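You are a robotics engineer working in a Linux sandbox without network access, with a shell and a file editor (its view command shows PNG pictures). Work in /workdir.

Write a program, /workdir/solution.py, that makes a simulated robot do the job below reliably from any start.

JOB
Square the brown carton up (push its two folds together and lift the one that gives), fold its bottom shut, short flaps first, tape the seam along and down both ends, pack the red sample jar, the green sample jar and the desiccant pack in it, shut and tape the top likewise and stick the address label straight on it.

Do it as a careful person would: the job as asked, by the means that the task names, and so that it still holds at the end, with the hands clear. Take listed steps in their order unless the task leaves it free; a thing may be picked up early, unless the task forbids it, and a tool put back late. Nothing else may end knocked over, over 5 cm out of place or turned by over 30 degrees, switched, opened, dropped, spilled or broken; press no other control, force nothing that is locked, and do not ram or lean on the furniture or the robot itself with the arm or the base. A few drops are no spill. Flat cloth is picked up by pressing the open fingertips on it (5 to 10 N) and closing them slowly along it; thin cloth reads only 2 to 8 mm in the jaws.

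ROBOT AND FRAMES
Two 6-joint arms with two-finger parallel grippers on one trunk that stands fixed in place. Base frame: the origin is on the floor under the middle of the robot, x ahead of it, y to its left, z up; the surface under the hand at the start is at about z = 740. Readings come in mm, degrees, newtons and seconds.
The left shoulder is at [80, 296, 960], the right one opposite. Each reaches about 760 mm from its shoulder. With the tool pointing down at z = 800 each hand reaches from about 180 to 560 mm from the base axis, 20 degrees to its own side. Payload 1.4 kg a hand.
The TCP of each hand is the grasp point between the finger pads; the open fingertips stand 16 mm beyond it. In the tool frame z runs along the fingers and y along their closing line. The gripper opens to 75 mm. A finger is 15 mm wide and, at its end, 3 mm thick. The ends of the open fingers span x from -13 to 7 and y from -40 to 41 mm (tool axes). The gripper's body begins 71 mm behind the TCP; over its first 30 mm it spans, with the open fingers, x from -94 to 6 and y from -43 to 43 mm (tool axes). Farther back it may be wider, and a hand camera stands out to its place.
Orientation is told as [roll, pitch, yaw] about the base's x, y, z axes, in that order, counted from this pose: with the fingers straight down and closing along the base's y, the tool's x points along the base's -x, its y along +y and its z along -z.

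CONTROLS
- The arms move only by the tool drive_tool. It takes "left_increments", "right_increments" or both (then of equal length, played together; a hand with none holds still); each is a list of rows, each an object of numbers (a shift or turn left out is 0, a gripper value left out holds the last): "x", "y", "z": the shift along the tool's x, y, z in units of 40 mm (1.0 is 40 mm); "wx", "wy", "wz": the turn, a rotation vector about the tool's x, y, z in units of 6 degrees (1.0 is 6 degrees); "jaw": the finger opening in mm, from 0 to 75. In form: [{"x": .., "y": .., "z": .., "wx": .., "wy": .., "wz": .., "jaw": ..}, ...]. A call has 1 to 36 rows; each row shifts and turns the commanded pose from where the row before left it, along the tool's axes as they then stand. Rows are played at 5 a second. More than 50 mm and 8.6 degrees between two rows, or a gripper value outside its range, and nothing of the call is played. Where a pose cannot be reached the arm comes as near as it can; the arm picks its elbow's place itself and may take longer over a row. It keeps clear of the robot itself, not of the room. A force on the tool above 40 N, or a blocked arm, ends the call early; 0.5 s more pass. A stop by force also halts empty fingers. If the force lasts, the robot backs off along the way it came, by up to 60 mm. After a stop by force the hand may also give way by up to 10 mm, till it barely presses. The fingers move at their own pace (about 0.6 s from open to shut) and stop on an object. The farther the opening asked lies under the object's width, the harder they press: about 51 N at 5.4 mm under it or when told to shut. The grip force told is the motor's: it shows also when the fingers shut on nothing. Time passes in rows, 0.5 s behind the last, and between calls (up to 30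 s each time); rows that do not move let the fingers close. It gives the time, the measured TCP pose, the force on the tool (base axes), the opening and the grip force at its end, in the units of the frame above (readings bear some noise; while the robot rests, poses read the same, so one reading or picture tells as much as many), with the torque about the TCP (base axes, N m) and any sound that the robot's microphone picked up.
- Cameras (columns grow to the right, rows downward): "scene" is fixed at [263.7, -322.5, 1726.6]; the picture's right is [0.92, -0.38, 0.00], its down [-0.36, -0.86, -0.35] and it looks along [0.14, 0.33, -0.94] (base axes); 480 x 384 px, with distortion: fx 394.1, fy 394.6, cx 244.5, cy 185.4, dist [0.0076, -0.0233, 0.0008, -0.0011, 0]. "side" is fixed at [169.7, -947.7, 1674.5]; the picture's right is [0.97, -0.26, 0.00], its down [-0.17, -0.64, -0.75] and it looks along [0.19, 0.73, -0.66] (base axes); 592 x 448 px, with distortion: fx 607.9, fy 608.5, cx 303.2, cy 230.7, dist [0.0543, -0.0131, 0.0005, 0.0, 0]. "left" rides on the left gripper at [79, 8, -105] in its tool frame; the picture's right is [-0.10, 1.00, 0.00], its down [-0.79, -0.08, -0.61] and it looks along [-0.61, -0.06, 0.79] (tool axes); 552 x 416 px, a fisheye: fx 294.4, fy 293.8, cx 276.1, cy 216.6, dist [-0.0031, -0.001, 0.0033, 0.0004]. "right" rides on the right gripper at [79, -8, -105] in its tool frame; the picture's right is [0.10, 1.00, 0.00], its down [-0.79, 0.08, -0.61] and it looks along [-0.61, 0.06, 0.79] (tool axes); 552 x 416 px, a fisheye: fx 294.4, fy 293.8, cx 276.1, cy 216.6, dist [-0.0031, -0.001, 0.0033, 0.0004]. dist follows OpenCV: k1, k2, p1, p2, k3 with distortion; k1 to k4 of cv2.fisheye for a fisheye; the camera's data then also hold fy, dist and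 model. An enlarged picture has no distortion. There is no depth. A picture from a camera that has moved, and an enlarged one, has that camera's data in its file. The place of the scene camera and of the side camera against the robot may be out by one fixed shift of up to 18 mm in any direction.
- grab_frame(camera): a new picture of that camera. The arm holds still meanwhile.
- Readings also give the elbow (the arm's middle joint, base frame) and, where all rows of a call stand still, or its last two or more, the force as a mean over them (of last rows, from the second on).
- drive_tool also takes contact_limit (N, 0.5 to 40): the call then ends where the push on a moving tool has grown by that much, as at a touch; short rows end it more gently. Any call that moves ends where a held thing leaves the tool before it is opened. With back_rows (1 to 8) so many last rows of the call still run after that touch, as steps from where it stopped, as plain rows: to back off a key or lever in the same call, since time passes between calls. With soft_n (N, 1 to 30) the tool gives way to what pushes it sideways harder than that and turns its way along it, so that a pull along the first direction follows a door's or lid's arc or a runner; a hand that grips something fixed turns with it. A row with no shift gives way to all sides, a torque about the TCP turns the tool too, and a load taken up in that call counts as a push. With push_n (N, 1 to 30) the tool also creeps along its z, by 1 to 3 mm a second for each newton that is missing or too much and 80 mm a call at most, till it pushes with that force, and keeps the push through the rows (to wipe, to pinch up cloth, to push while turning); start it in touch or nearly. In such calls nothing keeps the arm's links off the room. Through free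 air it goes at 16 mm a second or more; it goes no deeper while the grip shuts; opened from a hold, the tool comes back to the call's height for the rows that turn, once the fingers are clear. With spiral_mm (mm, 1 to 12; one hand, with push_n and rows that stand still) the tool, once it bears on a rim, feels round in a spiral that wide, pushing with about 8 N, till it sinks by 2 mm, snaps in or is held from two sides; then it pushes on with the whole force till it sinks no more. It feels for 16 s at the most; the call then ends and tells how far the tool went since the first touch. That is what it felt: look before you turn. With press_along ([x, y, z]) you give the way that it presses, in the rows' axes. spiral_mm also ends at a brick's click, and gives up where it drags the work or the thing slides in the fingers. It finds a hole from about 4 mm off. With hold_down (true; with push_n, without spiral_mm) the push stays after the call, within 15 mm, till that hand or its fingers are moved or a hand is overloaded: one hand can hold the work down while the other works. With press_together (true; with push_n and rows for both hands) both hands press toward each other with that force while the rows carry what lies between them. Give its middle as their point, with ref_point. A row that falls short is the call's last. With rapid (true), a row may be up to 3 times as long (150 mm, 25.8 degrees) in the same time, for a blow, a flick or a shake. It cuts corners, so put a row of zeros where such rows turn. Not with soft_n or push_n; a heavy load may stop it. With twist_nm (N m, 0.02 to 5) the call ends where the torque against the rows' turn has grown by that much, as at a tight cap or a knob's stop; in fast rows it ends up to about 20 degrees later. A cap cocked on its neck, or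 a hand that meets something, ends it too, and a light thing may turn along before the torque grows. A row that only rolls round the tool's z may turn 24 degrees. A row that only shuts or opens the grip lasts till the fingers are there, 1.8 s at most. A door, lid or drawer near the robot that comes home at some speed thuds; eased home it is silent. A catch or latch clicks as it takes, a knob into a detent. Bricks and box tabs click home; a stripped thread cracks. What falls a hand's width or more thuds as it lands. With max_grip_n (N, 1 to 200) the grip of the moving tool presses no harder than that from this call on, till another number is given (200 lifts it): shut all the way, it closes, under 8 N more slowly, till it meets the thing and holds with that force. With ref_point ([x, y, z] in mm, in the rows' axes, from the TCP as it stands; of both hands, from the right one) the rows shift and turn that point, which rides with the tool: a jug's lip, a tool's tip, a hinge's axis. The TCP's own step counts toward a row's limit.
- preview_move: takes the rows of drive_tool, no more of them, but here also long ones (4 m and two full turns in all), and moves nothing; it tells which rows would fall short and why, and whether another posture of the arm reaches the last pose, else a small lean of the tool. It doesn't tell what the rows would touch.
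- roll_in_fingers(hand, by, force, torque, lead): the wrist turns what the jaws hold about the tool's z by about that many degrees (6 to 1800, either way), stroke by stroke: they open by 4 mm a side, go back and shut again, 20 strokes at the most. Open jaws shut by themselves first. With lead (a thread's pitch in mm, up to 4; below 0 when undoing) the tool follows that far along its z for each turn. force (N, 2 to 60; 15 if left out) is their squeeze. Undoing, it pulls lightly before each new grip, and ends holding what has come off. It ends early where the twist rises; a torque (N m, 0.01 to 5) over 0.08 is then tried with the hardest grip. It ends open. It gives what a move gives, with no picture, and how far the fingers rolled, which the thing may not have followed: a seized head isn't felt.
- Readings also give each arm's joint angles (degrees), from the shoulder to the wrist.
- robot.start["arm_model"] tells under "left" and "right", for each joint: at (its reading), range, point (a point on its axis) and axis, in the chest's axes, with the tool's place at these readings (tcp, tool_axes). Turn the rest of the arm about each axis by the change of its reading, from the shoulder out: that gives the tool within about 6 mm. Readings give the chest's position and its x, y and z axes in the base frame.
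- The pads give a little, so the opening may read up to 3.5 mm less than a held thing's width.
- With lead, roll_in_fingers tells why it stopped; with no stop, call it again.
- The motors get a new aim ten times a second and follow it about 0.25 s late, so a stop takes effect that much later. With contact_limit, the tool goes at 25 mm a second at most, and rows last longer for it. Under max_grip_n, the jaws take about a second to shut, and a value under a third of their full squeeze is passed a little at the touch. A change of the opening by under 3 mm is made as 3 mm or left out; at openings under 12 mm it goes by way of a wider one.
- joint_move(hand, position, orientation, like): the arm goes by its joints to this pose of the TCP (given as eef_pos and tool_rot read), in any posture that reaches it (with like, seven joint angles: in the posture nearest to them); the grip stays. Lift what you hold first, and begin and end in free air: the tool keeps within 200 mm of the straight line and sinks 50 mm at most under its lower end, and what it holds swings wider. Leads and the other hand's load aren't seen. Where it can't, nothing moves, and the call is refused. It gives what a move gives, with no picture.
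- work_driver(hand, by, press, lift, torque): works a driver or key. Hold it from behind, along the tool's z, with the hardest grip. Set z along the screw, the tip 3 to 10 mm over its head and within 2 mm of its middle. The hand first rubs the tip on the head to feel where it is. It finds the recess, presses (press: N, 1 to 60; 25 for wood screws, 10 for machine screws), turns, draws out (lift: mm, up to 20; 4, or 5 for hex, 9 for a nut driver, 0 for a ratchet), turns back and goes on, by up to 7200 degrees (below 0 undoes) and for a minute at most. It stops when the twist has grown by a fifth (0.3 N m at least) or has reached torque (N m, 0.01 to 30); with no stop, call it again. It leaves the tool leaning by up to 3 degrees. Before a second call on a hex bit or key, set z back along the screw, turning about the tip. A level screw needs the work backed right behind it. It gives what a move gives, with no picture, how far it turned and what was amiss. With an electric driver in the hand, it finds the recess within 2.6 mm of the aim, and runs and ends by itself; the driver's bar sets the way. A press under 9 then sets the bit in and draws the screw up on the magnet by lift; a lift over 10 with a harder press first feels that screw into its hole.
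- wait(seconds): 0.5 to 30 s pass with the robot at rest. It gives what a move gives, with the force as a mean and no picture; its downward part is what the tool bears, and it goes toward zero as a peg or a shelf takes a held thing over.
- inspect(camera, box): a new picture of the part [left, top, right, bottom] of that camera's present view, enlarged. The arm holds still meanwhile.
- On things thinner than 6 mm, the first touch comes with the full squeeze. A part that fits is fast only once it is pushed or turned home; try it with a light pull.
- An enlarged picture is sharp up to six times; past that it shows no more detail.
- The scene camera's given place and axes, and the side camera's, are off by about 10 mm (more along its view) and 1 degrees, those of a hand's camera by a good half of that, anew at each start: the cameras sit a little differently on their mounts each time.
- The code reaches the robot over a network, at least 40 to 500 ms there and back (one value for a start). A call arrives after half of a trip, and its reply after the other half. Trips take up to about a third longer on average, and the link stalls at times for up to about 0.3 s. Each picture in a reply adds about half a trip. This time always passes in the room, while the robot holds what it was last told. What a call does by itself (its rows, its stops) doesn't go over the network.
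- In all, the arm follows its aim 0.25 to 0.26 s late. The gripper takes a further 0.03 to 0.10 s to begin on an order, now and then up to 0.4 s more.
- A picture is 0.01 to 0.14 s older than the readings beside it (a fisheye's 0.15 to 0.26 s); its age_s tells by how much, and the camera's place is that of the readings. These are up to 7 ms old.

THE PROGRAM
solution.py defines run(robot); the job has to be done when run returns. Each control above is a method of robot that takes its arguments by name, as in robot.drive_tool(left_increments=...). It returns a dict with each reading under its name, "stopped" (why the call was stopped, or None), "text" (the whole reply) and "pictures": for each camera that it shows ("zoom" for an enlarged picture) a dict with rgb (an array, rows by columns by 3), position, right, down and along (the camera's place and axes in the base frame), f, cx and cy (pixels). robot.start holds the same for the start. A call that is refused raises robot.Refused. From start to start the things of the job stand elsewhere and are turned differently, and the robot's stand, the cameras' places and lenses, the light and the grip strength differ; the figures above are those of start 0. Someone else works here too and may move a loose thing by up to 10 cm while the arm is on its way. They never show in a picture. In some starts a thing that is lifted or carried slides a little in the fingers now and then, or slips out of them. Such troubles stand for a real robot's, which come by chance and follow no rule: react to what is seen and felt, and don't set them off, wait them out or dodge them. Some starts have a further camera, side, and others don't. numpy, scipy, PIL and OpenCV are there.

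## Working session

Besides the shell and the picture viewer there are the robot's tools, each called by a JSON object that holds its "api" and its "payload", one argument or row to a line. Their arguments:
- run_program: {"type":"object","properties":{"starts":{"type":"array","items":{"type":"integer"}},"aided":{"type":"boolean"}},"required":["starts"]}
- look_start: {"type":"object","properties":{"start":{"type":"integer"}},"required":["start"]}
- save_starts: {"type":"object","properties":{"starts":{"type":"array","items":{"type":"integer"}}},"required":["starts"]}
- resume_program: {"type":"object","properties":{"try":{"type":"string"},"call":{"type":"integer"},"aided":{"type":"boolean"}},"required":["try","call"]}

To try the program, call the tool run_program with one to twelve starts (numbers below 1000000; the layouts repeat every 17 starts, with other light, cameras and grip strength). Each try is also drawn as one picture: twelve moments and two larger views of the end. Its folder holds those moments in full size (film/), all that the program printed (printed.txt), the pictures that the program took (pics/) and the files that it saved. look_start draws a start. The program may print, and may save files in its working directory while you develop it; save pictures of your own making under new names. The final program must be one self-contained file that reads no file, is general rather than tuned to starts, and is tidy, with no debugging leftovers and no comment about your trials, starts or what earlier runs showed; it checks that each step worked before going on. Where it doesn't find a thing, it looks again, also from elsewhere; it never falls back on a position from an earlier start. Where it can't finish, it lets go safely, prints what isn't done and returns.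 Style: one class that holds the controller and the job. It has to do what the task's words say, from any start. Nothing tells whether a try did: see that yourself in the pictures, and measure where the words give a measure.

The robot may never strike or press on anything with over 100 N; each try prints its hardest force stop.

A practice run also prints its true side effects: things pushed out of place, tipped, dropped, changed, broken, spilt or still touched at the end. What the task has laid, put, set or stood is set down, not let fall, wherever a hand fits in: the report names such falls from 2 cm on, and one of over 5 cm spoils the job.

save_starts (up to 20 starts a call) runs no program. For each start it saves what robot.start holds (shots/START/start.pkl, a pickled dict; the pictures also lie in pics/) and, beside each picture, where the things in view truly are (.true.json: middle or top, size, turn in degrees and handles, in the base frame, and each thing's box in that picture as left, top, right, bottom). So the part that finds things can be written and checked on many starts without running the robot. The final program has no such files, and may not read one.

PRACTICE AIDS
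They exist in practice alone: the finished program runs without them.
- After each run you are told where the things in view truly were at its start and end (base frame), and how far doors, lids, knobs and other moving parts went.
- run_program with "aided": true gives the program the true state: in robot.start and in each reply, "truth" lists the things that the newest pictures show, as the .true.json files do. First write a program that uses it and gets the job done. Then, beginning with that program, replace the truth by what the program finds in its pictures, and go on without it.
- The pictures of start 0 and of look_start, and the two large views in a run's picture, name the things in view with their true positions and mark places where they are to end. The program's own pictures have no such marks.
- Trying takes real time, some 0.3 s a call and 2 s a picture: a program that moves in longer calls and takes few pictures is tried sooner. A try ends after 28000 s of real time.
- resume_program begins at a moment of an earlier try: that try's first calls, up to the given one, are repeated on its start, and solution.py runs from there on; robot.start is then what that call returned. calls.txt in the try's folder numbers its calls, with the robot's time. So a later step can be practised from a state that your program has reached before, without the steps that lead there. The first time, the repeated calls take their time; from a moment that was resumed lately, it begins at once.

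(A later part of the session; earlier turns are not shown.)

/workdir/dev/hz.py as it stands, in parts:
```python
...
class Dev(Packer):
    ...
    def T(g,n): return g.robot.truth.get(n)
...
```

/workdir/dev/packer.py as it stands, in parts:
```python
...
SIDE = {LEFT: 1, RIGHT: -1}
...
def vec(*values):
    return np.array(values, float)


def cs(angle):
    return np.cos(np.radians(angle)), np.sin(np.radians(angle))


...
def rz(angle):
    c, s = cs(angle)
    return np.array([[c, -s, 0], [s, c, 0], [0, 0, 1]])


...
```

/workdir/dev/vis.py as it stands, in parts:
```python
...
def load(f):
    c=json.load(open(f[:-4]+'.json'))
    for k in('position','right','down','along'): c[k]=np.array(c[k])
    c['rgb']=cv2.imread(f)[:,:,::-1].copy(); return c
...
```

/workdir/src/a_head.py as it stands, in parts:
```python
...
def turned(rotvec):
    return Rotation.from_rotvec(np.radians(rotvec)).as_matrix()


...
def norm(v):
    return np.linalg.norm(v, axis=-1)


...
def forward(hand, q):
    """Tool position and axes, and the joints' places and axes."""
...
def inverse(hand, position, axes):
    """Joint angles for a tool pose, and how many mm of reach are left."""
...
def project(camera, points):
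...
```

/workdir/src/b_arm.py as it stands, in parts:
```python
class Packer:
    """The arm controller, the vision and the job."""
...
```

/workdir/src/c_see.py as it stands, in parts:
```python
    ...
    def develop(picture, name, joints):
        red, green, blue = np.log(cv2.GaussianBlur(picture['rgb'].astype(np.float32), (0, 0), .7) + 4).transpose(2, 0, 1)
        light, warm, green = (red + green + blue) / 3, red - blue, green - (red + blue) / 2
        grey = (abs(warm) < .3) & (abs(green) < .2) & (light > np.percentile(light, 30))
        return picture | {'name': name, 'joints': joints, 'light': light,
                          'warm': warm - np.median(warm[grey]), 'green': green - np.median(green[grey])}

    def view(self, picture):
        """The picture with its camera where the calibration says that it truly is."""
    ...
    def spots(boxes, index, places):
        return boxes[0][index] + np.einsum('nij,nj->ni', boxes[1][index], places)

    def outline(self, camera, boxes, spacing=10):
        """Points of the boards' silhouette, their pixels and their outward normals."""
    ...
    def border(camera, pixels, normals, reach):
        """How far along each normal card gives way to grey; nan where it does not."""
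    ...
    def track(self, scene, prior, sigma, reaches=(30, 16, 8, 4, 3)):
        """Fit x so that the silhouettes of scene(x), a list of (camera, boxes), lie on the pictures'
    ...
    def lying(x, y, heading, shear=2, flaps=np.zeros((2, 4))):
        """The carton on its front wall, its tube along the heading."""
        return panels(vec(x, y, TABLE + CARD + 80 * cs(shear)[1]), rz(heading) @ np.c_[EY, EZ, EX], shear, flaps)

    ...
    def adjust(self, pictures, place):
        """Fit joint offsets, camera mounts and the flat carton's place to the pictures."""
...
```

```bash
cd /workdir && ls runs && cat runs/023*/solution.py && cat runs/021*/solution.py && cat runs/042*/solution.py && cat runs/041*/solution.py
```

```text
002_start2
003_start2
004_start2
005_start0
006_start0
007_start0
008_start0
009_start0
010_start0
011_start0
012_start0
013_start0
014_start0
015_start0
016_start0
017_start0
018_start0
019_start0
020_start0
021_start0
022_start0
023_start0
024_start0
025_start0
026_start0
027_start0
028_start0
029_start0
030_start0
031_start0
032_start0
033_start0
034_start0
035_start1
036_start1
037_start0
038_start0
039_start0
040_start0
041_start0
042_start0
043_start0
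043_start3
043_start5
043_start8
import sys; sys.path.insert(0,'/workdir/dev')
from rig import *
def run(robot):
    g=Rig(robot); g.resume('021_start0',31)
    t=T(g,'brown carton'); hd=t['yaw']+90; C=Rz(hd); o=A(*t['centre'][:2],740)
    W=lambda a,b,z: o+C@A(a,b,z)
    RR=C@Rx(30)@D0; RL=C@Ry(-25)@Rx(-35)@D0; FT=(-3,39,16); RT=(-3,-37.5,16)
    def top(th,Fy,Fz,out=0):
        c,s=cs(th); r=126
        P=tipat(W(-15,-115-r*c-3.4*s-out,3.4+r*s-3.4*c),RR,RT)
        return bearw('right',P,RR,[(RT,C@A(0,Fy,0)),(FT,(0,0,-Fz))])
    def stop(F,out=0,z=5): return tp('left',W(-15,118+out,z),RL,C@A(0,-F,-2 if F else 0))
    def flap(f,r=58,off=6):
        c,s=cs(f); return tp('left',W(-47-r*c-off*s,115-r*s+off*c,60),aim(hd-70+25*f/90,58,65+20*f/90))
    p=top(59,0,0,25); g.move(right=[(p[0]+A(0,0,60),p[1]),p],left=[stop(0,20,40),stop(0,15,3)],jaw={'right':75},step=15)
    for th,Fy,Fz in((62,2,0),(75,3,1),(88,3,3),(89,2,15)):
        g.move(right=top(th,Fy,Fz),left=stop(Fy),step=8); g.pic('scene'); log(tip(g,'right',RT),g.force('right')); angs(g)
    g.move(left=[stop(0,15,15),stop(0,40,80)]); jgo(g,left=flap(0,off=25)); g.zoomat('side',W(-60,0,80),200); angs(g)
    for f in(30,60,85,105):
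        g.move(left=[flap(f-20),flap(f-10),flap(f)],step=8); g.zoomat('scene',W(-60,0,80),200); log(tip(g,'left'),g.force('left')); angs(g)
    g.move(left=[flap(60),flap(0,off=30)]); g.pic('scene'); angs(g)
    g.move(right=top(89,1,0),step=8); g.move(right=(g.cmd['right'][0]+A(0,-30,40),None),step=8); g.zoomat('side',W(-60,0,80),200); angs(g)
import sys; sys.path.insert(0,'/workdir/dev')
from rig import *
def cs(a): return np.cos(np.radians(a)),np.sin(np.radians(a))
def run(robot):
    g=Rig(robot)
    c=T(g,'brown carton')['centre']; x=c[0]-15; yl=c[1]+115; yr=c[1]-275; yh=c[1]-115
    RL=Ry(-25)@Rx(-35)@D0; RR=D0
    g.move(right=tp('right',[x,yr-20,775],RR),left=tp('left',[x,yl+18,780],RL),jaw=0)
    g.move(right=tp('right',[x,yr-20,732],RR),left=tp('left',[x,yl+18,738],RL),step=6,hold=1)
    zl=tip(g,'left')[2]; zr=tip(g,'right')[2]
    def go(F,P,R,RL=RL,Fz=0,**k):
        g.move(right=tp('right',P,R,[0,F,-Fz]),left=tp('left',[x,yl+3,zl],RL,[0,-F,-3]),**k)
        g.pic('scene'); log(F,tip(g,'left'),g.force('left'),tip(g,'right'),g.force('right')); angs(g)
    go(3,[x,yr-3,zr+2],RR,step=6)
    go(16,[x,yr-3,zr+6],RR,step=10)
    go(18,[x,yr-3,zr+18],RR,step=4)
    RL2=Ry(-30)@Rx(-52)@D0
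    for a,F in ((15,15),(30,8),(50,4),(70,3),(90,3),(105,3),(120,3)):
        c_,s_=cs(a); go(F,[x,yh-158*c_-5*s_,zr+150*s_],Rx(min(a/3,35))@D0,RL if a<40 else RL2,Fz=F*.3*s_,step=12)
    g.zoomat('scene',[x,-70,800],250)
    for a in (100,70,50):
        c_,s_=cs(a); go(0,[x,yh-158*c_-5*s_,zr+150*s_],Rx(25)@D0,RL2,step=12)
    g.move(right=[(g.cmd['right'][0]+A(0,-30,80),None),tp('right',[x,-200,950],Rx(10)@D0)],left=[(g.cmd['left'][0]+A(0,10,30),None),(g.cmd['left'][0]+A(0,80,160),None)])
    g.zoomat('side',[x,-70,800],250); angs(g)
import sys; sys.path.insert(0,'/workdir/dev')
from job import *
def run(robot):
    g=Job(robot); g.resume('041_start0',153); g.world(); g.mem.update(fc=A(418,-124),fa=-38)
    c,a,zt=A(418,-124),-38,925.4; C=Rz(a); W=lambda *p:A(*c,zt)+C@A(*p); b=A(-8,13,-5)
    def P(x,z,lean,F=(0,0,0)): return g.gp(W(x,0,z)+C@b,U(a,lean,6),C@A(*F))
    def see(x=None,z=0):
        log(C.T@(g.rol()-W(0,0,0)),C.T@g.force('right'),np.linalg.norm(g.cmd['right'][0]-g.pose('right')[0]).round(),ang(g.cmd['right'][1],g.pose('right')[1]).round(),g.r['right_grip_width'])
        if x is not None:
            g.zoomat('side',W(x,0,z),130); t=T(g,'blue tape gun')
            if t and 'handles' in t: log('   gun',C.T@(A(*t['centre'])-W(0,0,0)),C.T@(A(*t['handles'][0])-W(0,0,0)),t['tilt'])
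    RL=C@aim(-55,50)
    g.move(left=[tp('left',W(40,55,30),RL),tp('left',W(40,55,0),RL),tp('left',W(40,55,0),RL,(0,0,-13))],step=12)
    g.move(right=[P(-106,12,25,(0,0,-8)),P(-106,14,30)],step=6); see(-90,0)
    g.move(right=[P(-110,18,40),P(-138,16,50),P(-138,-14,55),P(-131,-14,55,(2,0,0))],step=6); see(-120,-20)
    g.move(right=[P(-131,-14,55,(6,0,0)),P(-131,-55,58,(6,0,0))],step=6); see(-120,-20)
    g.move(right=P(-131,-55,40,(5,0,0)),step=6,turn=4); see(-120,-20)
    g.move(right=P(-131,-55,25,(5,0,0)),step=6,turn=4); see(-120,-20)
    g.move(right=[P(-131,-55,25),P(-160,-55,25)],step=8); see(-120,-20); angs(g)
    g.move(right=[P(-160,40,25),P(-160,100,25)],step=15); see(-120,0)
    g.move(left=[tp('left',W(40,55,0),RL),tp('left',W(20,90,60),RL)],step=15); g.mem['obst']['box']=(W(0,0,-90),C,A(120,85,92))
    g.goto(right=P(-50,150,25),left=tp('left',W(-170,120,0),C@aim(-20,60))); g.pic('left'); g.pic('scene')
import sys; sys.path.insert(0,'/workdir/dev')
from job import *
def run(robot):
    g=Job(robot); g.resume('037_start0',138); g.world(); g.mem.update(fc=A(418,-124),fa=-38)
    c,a,zt=A(418,-124),-38,925.4; C=Rz(a); W=lambda *p:A(*c,zt)+C@A(*p); b=A(-8,13,-5)
    def P(x,z,lean,F=(0,0,0)): return g.gp(W(x,0,z)+C@b,U(a,lean,6),C@A(*F))
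    def see(x=None,z=0):
        log(C.T@(g.rol()-W(0,0,0)),C.T@g.force('right'),np.linalg.norm(g.cmd['right'][0]-g.pose('right')[0]).round(),ang(g.cmd['right'][1],g.pose('right')[1]).round(),g.r['right_grip_width'])
        if x is not None:
            g.zoomat('side',W(x,0,z),130); t=T(g,'blue tape gun')
            if t and 'handles' in t: log('   gun',C.T@(A(*t['centre'])-W(0,0,0)),C.T@(A(*t['handles'][0])-W(0,0,0)),t['tilt'])
    g.move(right=P(155,-55,8),step=12); see()
    g.move(right=[P(131,-55,8),P(131,-55,8,(-4.5,0,0))],step=6,hold=2); see(130,-20)
    g.move(right=[P(131,-12,8,(-6,0,0)),P(131,-12,8)],step=6); see(130,-20)
    g.move(right=[P(135,22,8),P(112,22,12),P(112,12,12,(0,0,-5))],step=6); see()
    g.move(right=P(45,12,15,(0,0,-10)),step=6); see(90,-10)
    R=C@aim(0,32); g.move(left=[tp('left',W(-75,0,0),R),tp('left',W(-85,0,30),R),tp('left',W(-140,60,60),R)],step=12)
    g.setbox(c,a,930); RL=C@aim(-55,55)
    g.goto(left=tp('left',W(-10,130,60),RL),jaw=0); see()
    g.move(right=[P(-20,12,20,(0,0,-8))],step=8); see(0,0)
    g.move(right=[P(-85,12,25,(0,0,-8))],step=8); see(0,0)
    g.move(left=[tp('left',W(40,55,30),RL),tp('left',W(40,55,0),RL),tp('left',W(40,55,0),RL,(0,0,-17))],step=12)
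    g.move(right=[P(-100,12,25,(0,0,-8)),P(-100,14,30)],step=6); see(-90,0)
    g.move(right=[P(-110,18,40),P(-138,16,50),P(-138,-14,55),P(-131,-14,55,(2,0,0))],step=6); see(-120,-20)
    g.move(right=[P(-131,-14,55,(6,0,0)),P(-131,-55,58,(6,0,0))],step=6); see(-120,-20)
    g.move(right=P(-131,-55,40,(5,0,0)),step=6,turn=4); see(-120,-20)
    g.move(right=P(-131,-55,25,(5,0,0)),step=6,turn=4); see(-120,-20)
    g.move(right=[P(-131,-55,25),P(-175,-55,25)],step=8); see(-120,-20); angs(g)
    g.move(right=P(-175,60,25),step=15)
    g.move(left=[tp('left',W(40,55,0),RL),tp('left',W(20,90,60),RL)],step=15); g.mem['obst']['box']=(W(0,0,-90),C,A(120,85,92))
    g.goto(left=tp('left',W(-130,150,-20),C@aim(-50,70))); g.pic('left'); g.pic('scene')
```

View /workdir/start0/pics/000_scene.png

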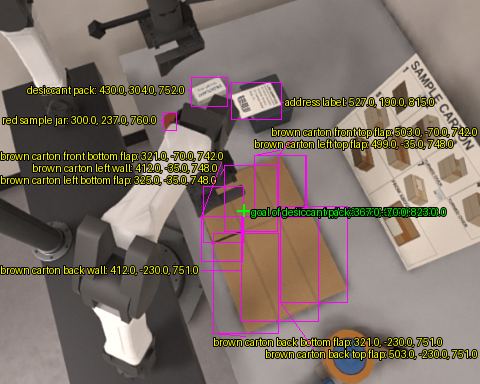

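View /workdir/start0/pics/000_side.png

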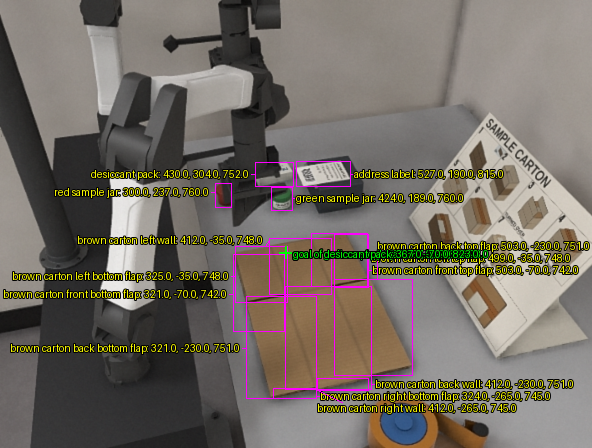

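```bash
cd /workdir && cat > /tmp/l.py <<'E'
import pickle,numpy as np
L=pickle.load(open('/workdir/dev/layouts.pkl','rb'))
print(type(L))
it=L.items() if isinstance(L,dict) else enumerate(L)
for s,l in it:
    if not isinstance(l,dict): l={t['name']:t for t in l}
    def f(n,k='centre'):
        t=l.get(n)
        if not t: return '-'
        p=t['handles'][0] if k=='h' and 'handles' in t else t['centre']
        return f"({p[0]:.0f},{p[1]:.0f},{t['yaw']:.0f})"
    t=l['brown carton']; a=np.radians(t['yaw']); c=np.array(t['centre'][:2])+80*np.array([np.cos(a),np.sin(a)])
    print(s,'flat',c.round(),t['yaw']+90,'red',f('red sample jar'),'grn',f('green sample jar'),'pk',f('desiccant pack'),'lab',f('address label'),'gun',f('blue tape gun','h'))
print({k:v for k,v in l.items()})
E
python3 /tmp/l.py | cut -c1-3500
```

```text
<class 'dict'>
0 flat [ 412. -150.] 0.0 red (300,237,121) grn (424,189,-6) pk (430,304,-174) lab (527,190,-90) gun -
1 flat [ 519. -199.] 1.0 red (323,-84,158) grn (394,214,-178) pk (395,102,-1) lab (571,132,-79) gun -
2 flat [ 523. -288.] 17.0 red (569,140,179) grn (451,72,68) pk (564,8,129) lab (703,62,-123) gun -
3 flat [ 416. -207.] -41.0 red (260,90,144) grn (371,293,-78) pk (374,79,29) lab (514,126,-112) gun (329,-522,0)Traceback (most recent call last):
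  File "/tmp/l.py", line 12, in <module>
    t=l['brown carton']; a=np.radians(t['yaw']); c=np.array(t['centre'][:2])+80*np.array([np.cos(a),np.sin(a)])
      ~^^^^^^^^^^^^^^^^
KeyError: 'brown carton'
```

```bash
cd /workdir && cat > /tmp/l.py <<'E'
import pickle,numpy as np,glob,json
out={}
for s in range(17):
    l={}
    for f in glob.glob(f'/workdir/shots/{s}/**/*.true.json',recursive=True):
        d=json.load(open(f)); d=d if isinstance(d,list) else d.get('things',d)
        for t in d: l[t['name']]=t
    out[s]=l
    def f(n,k='centre'):
        t=l.get(n)
        if not t: return '-'
        p=t['handles'][0] if k=='h' and 'handles' in t else t['centre']
        return f"({p[0]:.0f},{p[1]:.0f},{t['yaw']:.0f})"
    t=l.get('brown carton')
    if t: a=np.radians(t['yaw']); c=np.array(t['centre'][:2])+80*np.array([np.cos(a),np.sin(a)]); c=(c.round().tolist(),t['yaw']+90)
    else: t=l['brown carton back wall']; c=('bw',t['centre'],t['yaw'])
    st=pickle.load(open(f'/workdir/shots/{s}/start.pkl','rb'))
    print(s,'flat',c,'red',f('red sample jar'),'grn',f('green sample jar'),'pk',f('desiccant pack'),'lab',f('address label'),'gun',f('blue tape gun','h'),'side' in st['pictures'], np.round(st['pictures']['scene']['position']).tolist())
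for k,v in out[3].items(): print({a:b for a,b in v.items() if a!='box'})
E
python3 /tmp/l.py | cut -c1-260
```

```text
0 flat ([412.0, -150.0], 0.0) red (300,237,121) grn (424,189,-6) pk (430,304,-174) lab (527,190,-90) gun - True [264.0, -322.0, 1727.0]
1 flat ([519.0, -199.0], 1.0) red (323,-84,158) grn (394,214,-178) pk (395,102,-1) lab (571,132,-79) gun - True [344.0, 186.0, 1791.0]
2 flat ([523.0, -288.0], 17.0) red (569,140,179) grn (451,72,68) pk (564,8,129) lab (703,62,-123) gun - True [371.0, -337.0, 1805.0]
3 flat ([416.0, -207.0], -41.0) red (260,90,144) grn (371,293,-78) pk (374,79,29) lab (514,126,-112) gun (329,-522,0) True [311.0, 210.0, 1797.0]Traceback (most recent call last):
  File "/tmp/l.py", line 16, in <module>
    else: t=l['brown carton back wall']; c=('bw',t['centre'],t['yaw'])
                                                             ~^^^^^^^
KeyError: 'yaw'
```

```bash
cd /workdir && sed -i "s/else: t=l\['brown carton back wall'\]; c=('bw',t\['centre'\],t\['yaw'\])/else: c=[(n[13:],l[n]['centre']) for n in l if 'wall' in n][:2]/" /tmp/l.py && python3 /tmp/l.py | cut -c1-260
```

```text
0 flat ([412.0, -150.0], 0.0) red (300,237,121) grn (424,189,-6) pk (430,304,-174) lab (527,190,-90) gun - True [264.0, -322.0, 1727.0]
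1 flat ([519.0, -199.0], 1.0) red (323,-84,158) grn (394,214,-178) pk (395,102,-1) lab (571,132,-79) gun - True [344.0, 186.0, 1791.0]
2 flat ([523.0, -288.0], 17.0) red (569,140,179) grn (451,72,68) pk (564,8,129) lab (703,62,-123) gun - True [371.0, -337.0, 1805.0]
3 flat ([416.0, -207.0], -41.0) red (260,90,144) grn (371,293,-78) pk (374,79,29) lab (514,126,-112) gun (329,-522,0) True [311.0, 210.0, 1797.0]
4 flat [('left wall', [524.0, -56.0, 748.0]), ('back wall', [510.0, -251.0, 751.0])] red (494,137,-35) grn (410,79,158) pk (395,160,4) lab (614,110,-76) gun - True [393.0, -25.0, 1752.0]
5 flat [('left wall', [462.0, -85.0, 748.0]), ('back wall', [462.0, -280.0, 751.0])] red (456,249,157) grn (355,51,-69) pk (314,248,79) lab (577,140,-90) gun - True [565.0, -27.0, 1785.0]
6 flat ([543.0, -190.0], 24.0) red (423,61,62) grn (309,303,-32) pk (393,156,158) lab (574,134,-88) gun - True [249.0, -317.0, 1823.0]
7 flat ([423.0, -255.0], 0.0) red (315,-5,-73) grn (386,106,-114) pk (485,42,97) lab (577,40,-90) gun - True [730.0, -313.0, 1731.0]
8 flat ([398.0, -176.0], 17.0) red (476,290,-89) grn (345,167,54) pk (444,124,101) lab (598,135,-62) gun - True [198.0, 277.0, 1788.0]
9 flat ([496.0, -279.0], -5.0) red (371,117,11) grn (448,181,72) pk (428,-8,50) lab (582,83,-74) gun - True [326.0, -282.0, 1779.0]
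10 flat ([347.0, -118.0], 2.0) red (287,152,-107) grn (457,312,-74) pk (322,253,-69) lab (459,185,-97) gun (378,-419,2) True [105.0, 5.0, 1765.0]
11 flat [('left wall', [512.0, -85.0, 748.0]), ('back wall', [512.0, -280.0, 751.0])] red (366,53,-166) grn (372,137,-15) pk (530,259,138) lab (627,140,-90) gun - True [349.0, -168.0, 1798.0]
12 flat ([542.0, -165.0], 83.0) red (401,271,-14) grn (405,54,136) pk (381,156,-98) lab (569,68,-109) gun - True [770.0, -19.0, 1779.0]
13 flat ([512.0, -300.0], 0.0) red (628,-69,99) grn (409,80,-90) pk (499,64,-16) lab (627,40,-90) gun - True [574.0, 243.0, 1828.0]
14 flat [('left wall', [497.0, 0.0, 748.0]), ('back wall', [487.0, -195.0, 751.0])] red (450,153,-171) grn (495,326,-4) pk (417,257,-98) lab (673,240,-97) gun - True [304.0, -196.0, 1732.0]
15 flat ([460.0, -169.0], 34.0) red (335,162,-137) grn (440,202,-28) pk (476,100,27) lab (538,218,-91) gun - True [268.0, -208.0, 1710.0]
16 flat ([512.0, -250.0], 0.0) red (367,44,-23) grn (420,181,-123) pk (524,170,40) lab (627,90,-90) gun - True [300.0, -236.0, 1839.0]
{'name': 'brown carton', 'centre': [468.0, -147.0, 742.0], 'size': [230.0, 101.0, 4.0], 'yaw': -131.0, 'tilt': 0, 'foot_top_z': [740.0, 743.0]}
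{'name': 'red sample jar', 'centre': [260.0, 90.0, 760.0], 'size': [50.0, 50.0, 40.0], 'yaw': 144.0, 'tilt': 0, 'foot_top_z': [740.0, 780.0]}
{'name': 'brown carton inside', 'top': [435.0, -118.0, 823.0], 'size': [218.0, 148.0], 'yaw': -131.0}
{'name': 'green sample jar', 'centre': [371.0, 293.0, 760.0], 'size': [50.0, 50.0, 40.0], 'yaw': -78.0, 'tilt': 0, 'foot_top_z': [740.0, 780.0]}
{'name': 'desiccant pack', 'centre': [374.0, 79.0, 752.0], 'size': [90.0, 48.0, 24.0], 'yaw': 29.0, 'tilt': 0, 'foot_top_z': [740.0, 764.0]}
{'name': 'address label', 'centre': [514.0, 126.0, 815.0], 'size': [76.0, 114.0, 0.0], 'yaw': -112.0, 'tilt': 0, 'foot_top_z': [814.0, 816.0]}
{'name': 'brown carton back bottom flap', 'centre': [295.0, -209.0, 751.0], 'handles': [[246.0, -216.0, 751.0]], 'moves': 'turns', 'axis': [-0.65, -0.76, 0.0], 'pivot': [326.0, -235.0, 751.0], 'now': 0.0, 'shut_open': [90.0, 0.0]}
{'name': 'brown carton back wall', 'centre': [364.0, -268.0, 751.0], 'moves': 'turns', 'axis': [-0.76, 0.65, 0.0], 'pivot': [290.0, -356.0, 749.0], 'now': 178.0, 'shut_open': [90.0, 0.0]}
{'name': 'brown carton right bottom flap', 'centre': [275.0, -238.0, 745.0], 'handles': [[267.0, -198.0, 744.0]], 'moves': 'turns', 'axis': [0.65, 0.76, -0.03], 'pivot': [306.0, -265.0, 745.0], 'now': -0.0, 'shut_open': [90.0, 0.0]}
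{'name': 'brown carton front bottom flap', 'centre': [399.0, -88.0, 742.0], 'handles': [[399.0, -38.0, 742.0]], 'moves': 'turns', 'axis': [0.65, 0.76, 0.0], 'pivot': [430.0, -114.0, 742.0], 'now': 0.0, 'shut_open': [90.0, 0.0]}
{'name': 'brown carton left bottom flap', 'centre': [425.0, -63.0, 748.0], 'handles': [[384.0, -62.0, 749.0]], 'moves': 'turns', 'axis': [-0.65, -0.76, 0.03], 'pivot': [456.0, -90.0, 748.0], 'now': 0.0, 'shut_open': [90.0, 0.0]}
{'name': 'brown carton left wall', 'centre': [491.0, -120.0, 748.0], 'moves': 'turns', 'axis': [-0.76, 0.65, 0.0], 'pivot': [439.0, -181.0, 749.0], 'now': 2.0, 'shut_open': [90.0, 0.0]}
{'name': 'brown carton back top flap', 'centre': [434.0, -328.0, 751.0], 'handles': [[458.0, -349.0, 751.0]], 'moves': 'turns', 'axis': [0.65, 0.76, 0.0], 'pivot': [403.0, -301.0, 751.0], 'now': 0.0, 'shut_open': [90.0, 0.0]}
{'name': 'brown carton front top flap', 'centre': [538.0, -206.0, 742.0], 'handles': [[562.0, -227.0, 742.0]], 'moves': 'turns', 'axis': [-0.65, -0.76, 0.0], 'pivot': [507.0, -180.0, 742.0], 'now': 0.0, 'shut_open': [90.0, 0.0]}
{'name': 'brown carton left top flap', 'centre': [558.0, -177.0, 748.0], 'handles': [[582.0, -198.0, 748.0]], 'moves': 'turns', 'axis': [0.65, 0.76, -0.03], 'pivot': [527.0, -151.0, 748.0], 'now': 0.0, 'shut_open': [90.0, 0.0]}
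{'name': 'blue tape gun', 'centre': [423.0, -504.0, 769.0], 'size': [307.0, 125.0, 58.0], 'yaw': 0.0, 'tilt': 0, 'foot_top_z': [740.0, 798.0], 'handles': [[329.0, -522.0, 769.0]]}
```

```bash
cd /workdir && cat > /tmp/t2.py <<'E'
import sys,os; sys.path.insert(0,'/workdir/dev'); os.chdir('/tmp')
from hz import *
class R: Refused=Exception
import matplotlib; 
E
python3 /tmp/t2.py; cat runs/043_start0/solution.py
```

```text
import sys; sys.path.insert(0,'/workdir/dev')
from job import *
def run(robot):
    g=Job(robot); g.mem['obst']={'low':(A(500,0,740),I3,A(400,700,85)),'plac':(A(850,-100,900),I3,A(130,500,200))}
    truth0=g.truth; t=T(g,'brown carton'); c=A(*t['centre'])+Rz(t['yaw'])@A(80,0,0); out=[]; rng=np.random.default_rng(5)
    def shot(h): 
        p=g.pic(h); out.append(dict(h=h,pic=p,q={k:q6(g.r,k) for k in H},cmd=dict(g.cmd),pose={k:g.pose(k) for k in H},truth=g.truth,w=g.r.get(h+'_grip_width'),F={k:g.force(k) for k in H}))
    g.park('right'); g.park('left'); shot('scene'); out.append(dict(h='zoom',pic=g.zoomat('scene',c,300),truth=g.truth))
    for h in H:
        n=0
        while n<16:
            d=rng.uniform(300,450); az=rng.uniform(0,360); el=rng.uniform(30,88)
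            cam=c+d*A(cs(az)[0]*cs(el)[0],cs(az)[1]*cs(el)[0],cs(el)[1]); z=(c-cam)/d
            K=frame(z,x=rng.normal(size=3))@Ry(rng.uniform(-18,-5))@Rx(rng.uniform(-10,10)); R=K@Ry(37.7); p=cam-R@A(79,0,-105)
            q,m=ik(h,p,R)
            if m<8: continue
            o=H[h=='left']; other=[cKDTree(x) for x in g.shape(o,ik(o,*g.cmd[o])[0])]
            if g.gaps(h,q,other).min()<35: continue
            try: g.goto(**{h:(p,R)},step=45,jaw=75*(n>0))
            except RuntimeError as e: log(e); continue
            shot(h); n+=1
        g.park(h)
    shot('scene'); pickle.dump((truth0,out),open('cal.pkl','wb'))Traceback (most recent call last):
  File "/tmp/t2.py", line 4, in <module>
    import matplotlib;
    ^^^^^^^^^^^^^^^^^
ModuleNotFoundError: No module named 'matplotlib'
```

```bash
cd /workdir && cat > /tmp/t2.py <<'E'
import sys,os; sys.path.insert(0,'/workdir/dev'); os.chdir('/tmp')
from hz import *
class R: Refused=Exception
for s in(0,3,8):
    t0,o=pickle.load(open(f'/workdir/runs/043_start{s}/cal.pkl','rb')); R.start=pickle.load(open(f'/workdir/shots/{s}/start.pkl','rb'))
    tr={t['name']:t for d in o for t in d['truth']}; t=tr['brown carton']; true=vec(*(vec(*t['centre'])+rz(t['yaw'])@vec(80,0,0))[:2],t['yaw']+90)
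    P=[Packer.develop(d['pic'],d['h'].replace('zoom','scene'),d['q'][d['h']] if d['h'] in HANDS else None) for d in o][2:34]
    g=Packer(R); x,sh=g.adjust(P,true); B=g.lying(*x)
    # per picture free pose, residuals by edge
    res={}
    for p in P:
        cam=g.view(p)
        def sc(y): return [(cam|{'position':cam['position']+y[:3],'axes':cam['axes']@turned(y[3:])},B)]
        y,_=g.track(sc,np.zeros(6),[3,3,3,.5,.5,.5],(6,4,3)); c=sc(y)[0][0]
        i,pl,px,n=g.outline(c,B); d=g.border(c,px,n,4); pts=g.spots(B,i,pl); mm=norm(pts-c['position'])/294
        for a,b,e in zip(i,pl/B[2][i],d*mm):
            k=(int(a),*[int(v) if abs(v)==1 else 0 for v in b]); res.setdefault(k,[]).append(e)
    print(s,x-true,sh.round(2).tolist())
    print({k:(round(np.nanmedian(v),1),int(np.isfinite(v).sum()),len(v)) for k,v in sorted(res.items()) if len(v)>40})
E
python3 /tmp/t2.py | sed 's/np.float64//g'
```

```text
0 [-12.4 -11.6  -2. ] [0.85, 0.91, 0.82, 0.7, 0.86, 0.88, 0.61, 0.8, 0.92, 0.89, 0.43, 0.89, 0.77, 0.89, 0.95, 0.91, 0.91, 0.81, 0.65, 0.61, 0.86, 0.61, 0.8, 0.6, 0.79, 0.69, 0.82, 0.67, 0.71, 0.78, 0.83, 0.89]
{(0, 1, 1, 0): ((0.4), 60, 60), (1, 0, -1, 1): ((0.0), 229, 298), (1, 0, 1, 1): ((-0.2), 275, 296), (1, 1, 1, 0): ((-0.5), 48, 48), (2, 0, -1, 1): ((-0.0), 224, 256), (2, 1, 1, 0): ((-0.2), 37, 48), (3, -1, 1, 0): ((-0.0), 187, 234), (4, -1, 1, 0): ((0.1), 127, 202), (4, 0, 1, 1): ((0.0), 77, 88), (5, -1, 1, 0): ((-0.5), 178, 208), (5, 0, 1, 1): ((-0.2), 251, 292), (6, 1, 1, 0): ((-0.0), 271, 310), (7, 0, -1, 1): ((0.1), 173, 220), (7, 0, 1, 1): ((0.2), 393, 478), (7, 1, 1, 0): ((-0.1), 195, 248), (8, 0, 1, 1): ((0.2), 589, 704), (8, 1, 1, 0): ((-0.5), 202, 248)}
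3 [ -6.2 -11.3  -1.6] [0.68, 0.83, 0.85, 0.7, 0.7, 0.61, 0.72, 0.76, 0.83, 0.82, 0.87, 0.91, 0.79, 0.91, 0.8, 0.75, 0.69, 0.61, 0.88, 0.66, 0.79, 0.78, 0.8, 0.78, 0.6, 0.44, 0.84, 0.87, 0.72, 0.85, 0.91, 0.61]
{(1, 0, -1, 1): ((-0.2), 163, 261), (1, 0, 1, 1): ((-0.1), 346, 449), (2, 0, -1, 1): ((0.0), 160, 179), (3, -1, 1, 0): ((-0.1), 223, 270), (4, -1, 1, 0): ((0.0), 187, 231), (4, 0, 1, 1): ((-0.1), 38, 45), (5, -1, 1, 0): ((-0.6), 214, 240), (5, 0, 1, 1): ((-0.1), 329, 356), (6, 1, 1, 0): ((-0.0), 249, 291), (7, 0, -1, 1): ((0.4), 182, 333), (7, 0, 1, 1): ((0.4), 298, 357), (7, 1, 1, 0): ((-0.1), 173, 232), (8, 0, 1, 1): ((0.3), 608, 704), (8, 1, 1, 0): ((-0.7), 196, 233), (10, 0, 1, 1): ((0.4), 12, 41)}
8 [6.7 7.2 1. ] [0.96, 0.86, 0.87, 0.88, 0.89, 0.84, 0.55, 0.82, 0.91, 0.79, 0.57, 0.8, 0.79, 0.91, 0.93, 0.97, 0.8, 0.71, 0.47, 0.75, 0.79, 0.73, 0.89, 0.68, 0.83, 0.58, 0.66, 0.64, 0.84, 0.82, 0.72, 0.46]
{(0, 1, 1, 0): ((0.4), 71, 71), (1, 0, -1, 1): ((-0.1), 165, 277), (1, 0, 1, 1): ((-0.2), 182, 264), (1, 1, 1, 0): ((-0.6), 45, 57), (2, 0, -1, 1): ((-0.1), 207, 220), (2, 0, 1, 1): ((-0.1), 66, 66), (2, 1, 1, 0): ((-0.3), 56, 56), (3, -1, 1, 0): ((-0.0), 153, 234), (4, -1, 1, 0): ((0.0), 122, 201), (4, 0, 1, 1): ((-0.3), 72, 100), (5, -1, 1, 0): ((-0.6), 171, 208), (5, 0, 1, 1): ((-0.0), 249, 278), (6, 1, 1, 0): ((-0.1), 285, 320), (7, 0, -1, 1): ((0.0), 166, 190), (7, 0, 1, 1): ((0.3), 403, 484), (7, 1, 1, 0): ((-0.0), 221, 256), (8, 0, -1, 1): ((0.9), 49, 49), (8, 0, 1, 1): ((0.2), 543, 639), (8, 1, 1, 0): ((-0.5), 196, 256)}
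```

```bash
cd /workdir && cat > /tmp/t3.py <<'E'
import sys,os; sys.path.insert(0,'/workdir/dev'); os.chdir('/tmp')
from hz import *
class R: Refused=Exception
D=[]
for s in(0,3,8):
    t0,o=pickle.load(open(f'/workdir/runs/043_start{s}/cal.pkl','rb')); R.start=pickle.load(open(f'/workdir/shots/{s}/start.pkl','rb'))
    tr={t['name']:t for d in o for t in d['truth']}; t=tr['brown carton']; true=vec(*(vec(*t['centre'])+rz(t['yaw'])@vec(80,0,0))[:2],t['yaw']+90)
    o=o[2:34]; P=[Packer.develop(d['pic'],d['h'].replace('zoom','scene'),d['q'][d['h']] if d['h'] in HANDS else None) for d in o]
    g=Packer(R); x,sh=g.adjust(P,true); B=g.lying(*x); out=[]
    for p,d in zip(P,o):
        cam=g.view(p)
        def sc(y): return [(cam|{'position':cam['position']+y[:3],'axes':cam['axes']@turned(y[3:])},B)]
        y,_=g.track(sc,np.zeros(6),[8,8,8,1.5,1.5,1.5],(10,6,4,3)); c=sc(y)[0][0]
        i,pl,px,n=g.outline(c,B); e=g.border(c,px,n,3); k=abs(e)<1.2
        out.append(dict(h=p['name'],q=p['joints'],cmd=inverse(p['name'],*d['cmd'][p['name']])[0],pic={a:b for a,b in p.items() if a not in('rgb','light','warm','green')},i=i[k],pl=pl[k],px=(px+n*e[:,None])[k],n=n[k],rms=e[k].std()))
    D.append((s,true,out)); print(s,np.mean([o['rms'] for o in out]),R.start['chest position'],np.array(R.start['chest axes']).round(4).tolist(),[round(o['pic']['age_s'],2) for o in out][:8])
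pickle.dump(D,open('/tmp/D.pkl','wb'))
E
python3 /tmp/t3.py
cat > /tmp/t4.py <<'E'
import sys,os; sys.path.insert(0,'/workdir/dev'); os.chdir('/tmp')
from hz import *
from scipy.optimize import least_squares
np.set_printoptions(precision=2)
D=pickle.load(open('/tmp/D.pkl','rb'))
def grav(h,q):
    p,R,pl,pin=forward(h,q); ms=[(1,1.2,(pl[1]+pl[2])/2),(2,1.3,(pl[2]+pl[3])/2),(3,.4,(pl[3]+pl[4])/2),(4,.4,pl[4]+R[:,2]*20),(5,.7,pl[4]+R@vec(8,0,85))]
    return np.array([sum(np.cross(c-pl[j],(0,0,-9.81*m))@pin[j]/1000 for k,m,c in ms if k>=j) for j in range(6)])
def fit(out,true,terms,fix):
    for o in out: o['g']=grav(o['h'],o['q']); o['e']=o['cmd']-o['q']
    names=dict(off=(6,[1,1,2,3,3,3]),mnt=(6,[4,4,4,.6,.6,.6]),flex=(6,[.1,.1,.1,.5,.5,.5]),gsign=(6,[.3]*6),back=(6,[.3]*6),lin=(6,[.5]*6),gain=(6,[.5]*6),sin=(12,[.5]*12),base=(6,[3,3,3,.3,.3,.3]),lens=(3,[.01,2,2]),tool=(3,[2]*3))
    terms=['off','mnt']+terms; sig=np.r_[[.5,.5,.3] if fix else [30,30,3],np.concatenate([names[t][1] for t in terms]*2)]
    def un(x):
        k=3; P={}
        for h in HANDS:
            P[h]={}
            for t in terms: P[h][t]=x[k:k+names[t][0]]; k+=names[t][0]
        return P
    def res(z):
        x=z*sig; P=un(x); B=Packer.lying(*(true+x[:3])); r=[]
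        for o in out:
            p=P[o['h']]; Z=np.zeros(12); q=o['q']; G=lambda t,n=6:p.get(t,Z[:n])
            d=p['off']+G('flex')*o['g']+G('gsign')*np.tanh(o['g']/.1)+G('back')*np.tanh(o['e']/.1)+G('lin')*o['e']+G('gain')*(q-(0,30,90,0,90,0))/90+G('sin',12)[:6]*cs(q)[0]+G('sin',12)[6:]*cs(q)[1]
            a,b=forward(o['h'],q),forward(o['h'],q+d); T=b[1]@a[1].T; c=o['pic']; ax=T@np.c_[c['right'],c['down'],c['along']]; pos=b[0]+T@(c['position']-a[0])
            S=vec(60,300*SIDE[o['h']],960); Tb=turned(G('base')[3:]); pos=S+G('base')[:3]+Tb@(pos-S); ax=Tb@ax; l=G('lens',3)
            cam=c|{'position':pos+ax@p['mnt'][:3],'axes':ax@turned(p['mnt'][3:]),'f':c['f']*(1+l[0]),'fy':c['fy']*(1+l[0]),'cx':c['cx']+l[1],'cy':c['cy']+l[2]}
            r.append(((project(cam,Packer.spots(B,o['i'],o['pl']))-o['px'])*o['n']).sum(1))
        return np.r_[np.concatenate(r)/2,z]
    s=least_squares(res,np.zeros(len(sig)),max_nfev=6,method='lm' if 0 else 'trf'); x=s.x*sig
    return np.sqrt(np.mean((2*s.fun[:-len(sig)])**2)),x[:3],un(x)
if __name__=='__main__':
  for terms in([],['flex'],['gsign'],['back'],['lin'],['gain'],['sin'],['base'],['lens']):
    print(terms,[(round(r[0],2),r[1].round(1).tolist()) for s,true,out in D for r in[fit(out,true,terms,0)]],flush=True)
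E
time python3 /tmp/t4.py | sed 's/np.float64//g'
```

```text
0 0.2708902581838858 [0.0, -0.0, 960.1] [[1.0, -0.0004, 0.0], [0.0004, 1.0, 0.0], [0.0, 0.0, 1.0]] [0.18, 0.18, 0.17, 0.19, 0.18, 0.17, 0.17, 0.19]
3 0.277982223903413 [0.2, -0.0, 960.0] [[1.0, -0.0004, 0.0], [0.0004, 1.0, 0.0], [0.0, 0.0, 1.0]] [0.18, 0.19, 0.19, 0.18, 0.19, 0.2, 0.18, 0.19]
8 0.30819222242773425 [-0.1, 0.1, 959.8] [[1.0, -0.0004, 0.0], [0.0004, 1.0, 0.0], [0.0, 0.0, 1.0]] [0.19, 0.2, 0.19, 0.17, 0.19, 0.2, 0.2, 0.18]
[] [((0.86), [-13.3, -12.1, -1.9]), ((0.83), [-6.1, -11.4, -1.7]), ((0.83), [6.5, 7.8, 1.0])]
['flex'] [((0.69), [-13.0, -12.5, -1.9]), ((0.67), [-5.4, -8.0, -1.2]), ((0.73), [6.0, 7.8, 0.9])]
['gsign'] [((0.78), [-11.4, -11.1, -1.6]), ((0.72), [-2.7, -9.7, -1.2]), ((0.79), [7.4, 8.4, 1.1])]
['back'] [((0.75), [-12.0, -11.0, -1.9]), ((0.67), [-3.0, -10.5, -1.3]), ((0.71), [7.1, 8.2, 1.1])]
['lin'] [((0.73), [-12.5, -10.6, -1.9]), ((0.73), [-3.5, -9.9, -1.4]), ((0.74), [7.2, 8.1, 1.1])]
['gain'] [((0.74), [-10.8, -11.0, -1.7]), ((0.66), [-3.3, -5.0, -0.9]), ((0.75), [7.7, 9.1, 1.1])]
['sin'] [((0.73), [-10.5, -11.0, -1.7]), ((0.61), [-3.5, -4.6, -0.9]), ((0.73), [7.7, 9.2, 1.0])]
['base'] [((0.69), [-9.6, -9.4, -1.4]), ((0.66), [-2.4, -6.8, -0.8]), ((0.7), [7.4, 5.4, 0.8])]
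['lens'] [((0.85), [-13.3, -12.1, -2.0]), ((0.8), [-6.1, -11.6, -1.7]), ((0.83), [6.4, 7.7, 1.0])]
real	0m37.798s
user	0m51.852s
sys	0m0.169s
```

```bash
cd /workdir && cat > /tmp/t5.py <<'E'
exec(open('/tmp/t4.py').read().split("if __name__")[0])
for terms,fix in(([],1),(['base'],1),(['flex','back','lin','gsign'],0),(['flex','back','lin','gsign'],1),(['flex','back','lin','gsign','base'],1)):
  print(terms,fix)
  for s,true,out in D:
    r=fit(out,true,terms,fix); print(' ',s,round(r[0],2),r[1])
    if fix and len(terms)!=4:
      for h in HANDS: print('     ',h[0],*[f'{k}={v}' for k,v in r[2][h].items()])
E
time python3 /tmp/t5.py | sed 's/np.float64//g; s/  */ /g'
```

```text
[] 1
 0 1.05 [-8.31 -5.12 -1.22]
 l off=[ 1.84 0.43 -0.23 0.13 2.88 3.46] mnt=[-4.72 3.35 -0.92 -0.08 0.6 0.57]
 r off=[-0.24 -0.08 0.38 2.57 2.14 -2.69] mnt=[-1.76 1.29 4.61 -0.05 0.29 0.44]
 3 0.94 [-3.76 -5.1 -1.05]
 l off=[ 0.51 -0.07 0.59 -1.4 -1.65 1.74] mnt=[-3.04 -3.42 -4.27 0.29 0.12 0.17]
 r off=[-1.13 -0.73 0.83 1.15 0.79 3.88] mnt=[-7.43 2.78 -1.6 -0.58 0.05 1. ]
 8 0.9 [4. 3.37 0.59]
 l off=[ 0.08 0.15 0.26 -0.05 2.2 -2.52] mnt=[ 1.51 -5.17 8.89 -0.44 0.28 0.35]
 r off=[ 1.27 1.06 -0.65 -1.35 1.71 2.75] mnt=[ 1.7 -0.41 6.99 -0.42 0.28 0.4 ]
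['base'] 1
 0 0.69 [-0.33 -0.13 -0.21]
 l off=[ 0.9 1.36 -0.29 -0.33 2.75 3.78] mnt=[-4.72 4.33 0.35 0.09 0.54 0.58] base=[-2.03 2.07 -0.08 -0.24 -0.87 -0.08]
 r off=[ 0.67 0.89 0.13 3.29 2.04 -2.38] mnt=[-0.07 3.78 -1.02 -0.3 0.15 -0.02] base=[14.02 2.75 -7.49 -0.17 -1.11 0.06]
 3 0.66 [-0. -0.14 -0.16]
 l off=[-0.03 0.86 0.22 -1.99 -1.88 2.25] mnt=[-3.87 -4.08 -1.67 0.41 0.12 0.14] base=[-4.55 6.51 2.93 0.05 -0.6 0. ]
 r off=[-0.08 0.69 0.92 0.71 0.73 4.18] mnt=[-6.69 5.03 -3.85 -0.56 -0.01 0.8 ] base=[ 4.6 -1.48 -2.78 0.2 -1.16 -0.01]
 8 0.7 [0.27 0.06 0.07]
 l off=[ 0.63 1.52 0.21 -0.4 2.12 -2.32] mnt=[ 1.64 -3.72 6.58 -0.45 0.24 0.24] base=[-0.06 -1.42 1.35 -0.25 -0.99 -0.06]
 r off=[ 0.65 1.03 -1.59 -0.61 1.66 2.86] mnt=[ 1.72 0.16 8.98 -0.13 0.31 0.37] base=[-9.71 -0.9 -5.67 -0.04 -0.48 0.06]
['flex', 'back', 'lin', 'gsign'] 0
 0 0.54 [-12.31 -13.29 -2.05]
 3 0.47 [-0.45 -5.14 -0.78]
 8 0.59 [6.05 7.21 0.76]
['flex', 'back', 'lin', 'gsign'] 1
 0 0.73 [-3.82 -1.81 -0.78]
 3 0.49 [ 0.38 -1.03 -0.37]
 8 0.63 [1.57 1.16 0.07]
['flex', 'back', 'lin', 'gsign', 'base'] 1
 0 0.44 [-0.32 -0.07 -0.26]
 l off=[ 0.75 -0.12 0.34 -0.3 2.9 3.35] mnt=[-3.82 4.32 -0.68 0.04 0.5 0.47] flex=[-0. 0.06 -0.02 0.22 -0.05 0.02] back=[-0.06 0.04 0.05 -0.03 -0.06 -0.08] lin=[-0.35 -0.13 -0.17 -0.14 -0.08 0.1 ] gsign=[ 0. -0.01 0.01 0.1 0.07 0.06] base=[-1.38 -1.37 -2.7 -0.36 -0.53 -0.07]
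 r off=[ 0.41 0.35 0.57 2.91 1.96 -2.62] mnt=[-0.69 2.05 0.86 -0.26 0.19 0.02] flex=[-0. 0.04 -0.04 0.47 -0. 0.03] back=[-0.13 -0.09 -0.05 -0.06 0.1 -0.05] lin=[-0.08 0.05 0.06 0.16 -0.28 -0.17] gsign=[-0. 0.03 0.01 0.12 0.1 0.09] base=[13.05 4. -4.04 -0.22 -0.93 0.04]
 3 0.39 [ 0.06 -0.08 -0.16]
 l off=[-0.2 -0.73 0.65 -1.53 -1.98 2.1 ] mnt=[-3.72 -3.55 -3.21 0.45 0.05 0.17] flex=[ 0. 0.07 -0.05 0.11 -0.24 0.03] back=[-0.01 -0.02 -0.02 -0.09 0.21 -0.03] lin=[-0.19 -0.01 -0.01 0.03 -0.34 -0. ] gsign=[ 0. -0.07 0.01 -0.03 0.17 0.1 ] base=[-3.72 3.53 -1.02 0.23 -0.32 0.02]
 r off=[-0.29 0.31 -0.55 1.59 0.66 3.99] mnt=[-6.86 2.81 -1.08 -0.53 0.04 0.61] flex=[-0. 0.05 0.07 0.29 -0.08 -0.02] back=[-0.07 0.11 0.08 0.06 0.02 -0.03] lin=[-0.57 -0.28 -0.1 -0.17 -0.16 0.01] gsign=[ 0. 0.03 -0.01 0.13 0.02 -0.09] base=[ 1.53 -0.56 -3.01 0.12 -0.93 -0.03]
 8 0.5 [0.18 0.1 0.02]
 l off=[ 0.61 0.05 0.84 -0.39 2.15 -2.48] mnt=[ 1.9 -4.06 6.08 -0.52 0.23 0.19] flex=[ 0. 0.06 -0.05 0.27 -0.17 0.01] back=[-0.01 -0.08 -0.04 -0.03 0.09 0.01] lin=[-0.22 0.08 0.02 -0.02 -0.16 -0.02] gsign=[-0. 0. 0.02 0.09 0.16 0.02] base=[ 0.67 -3.41 -1.46 -0.13 -0.88 -0.05]
 r off=[ 0.54 -0.32 -0.12 -0.9 1.72 2.78] mnt=[ 1.3 0.79 8.86 -0.08 0.33 0.39] flex=[ 0. 0.11 -0.12 0.31 -0.25 0.06] back=[-0.13 0.15 0.05 -0.13 0.06 -0.02] lin=[-0.09 -0.45 -0.14 0.25 -0.22 -0.1 ] gsign=[-0. -0.03 -0. 0.06 0.2 0.21] base=[-7.27 -0.02 -5.29 0.19 -0.39 0.05]
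real	0m33.415s
user	0m41.783s
sys	0m0.110s
```

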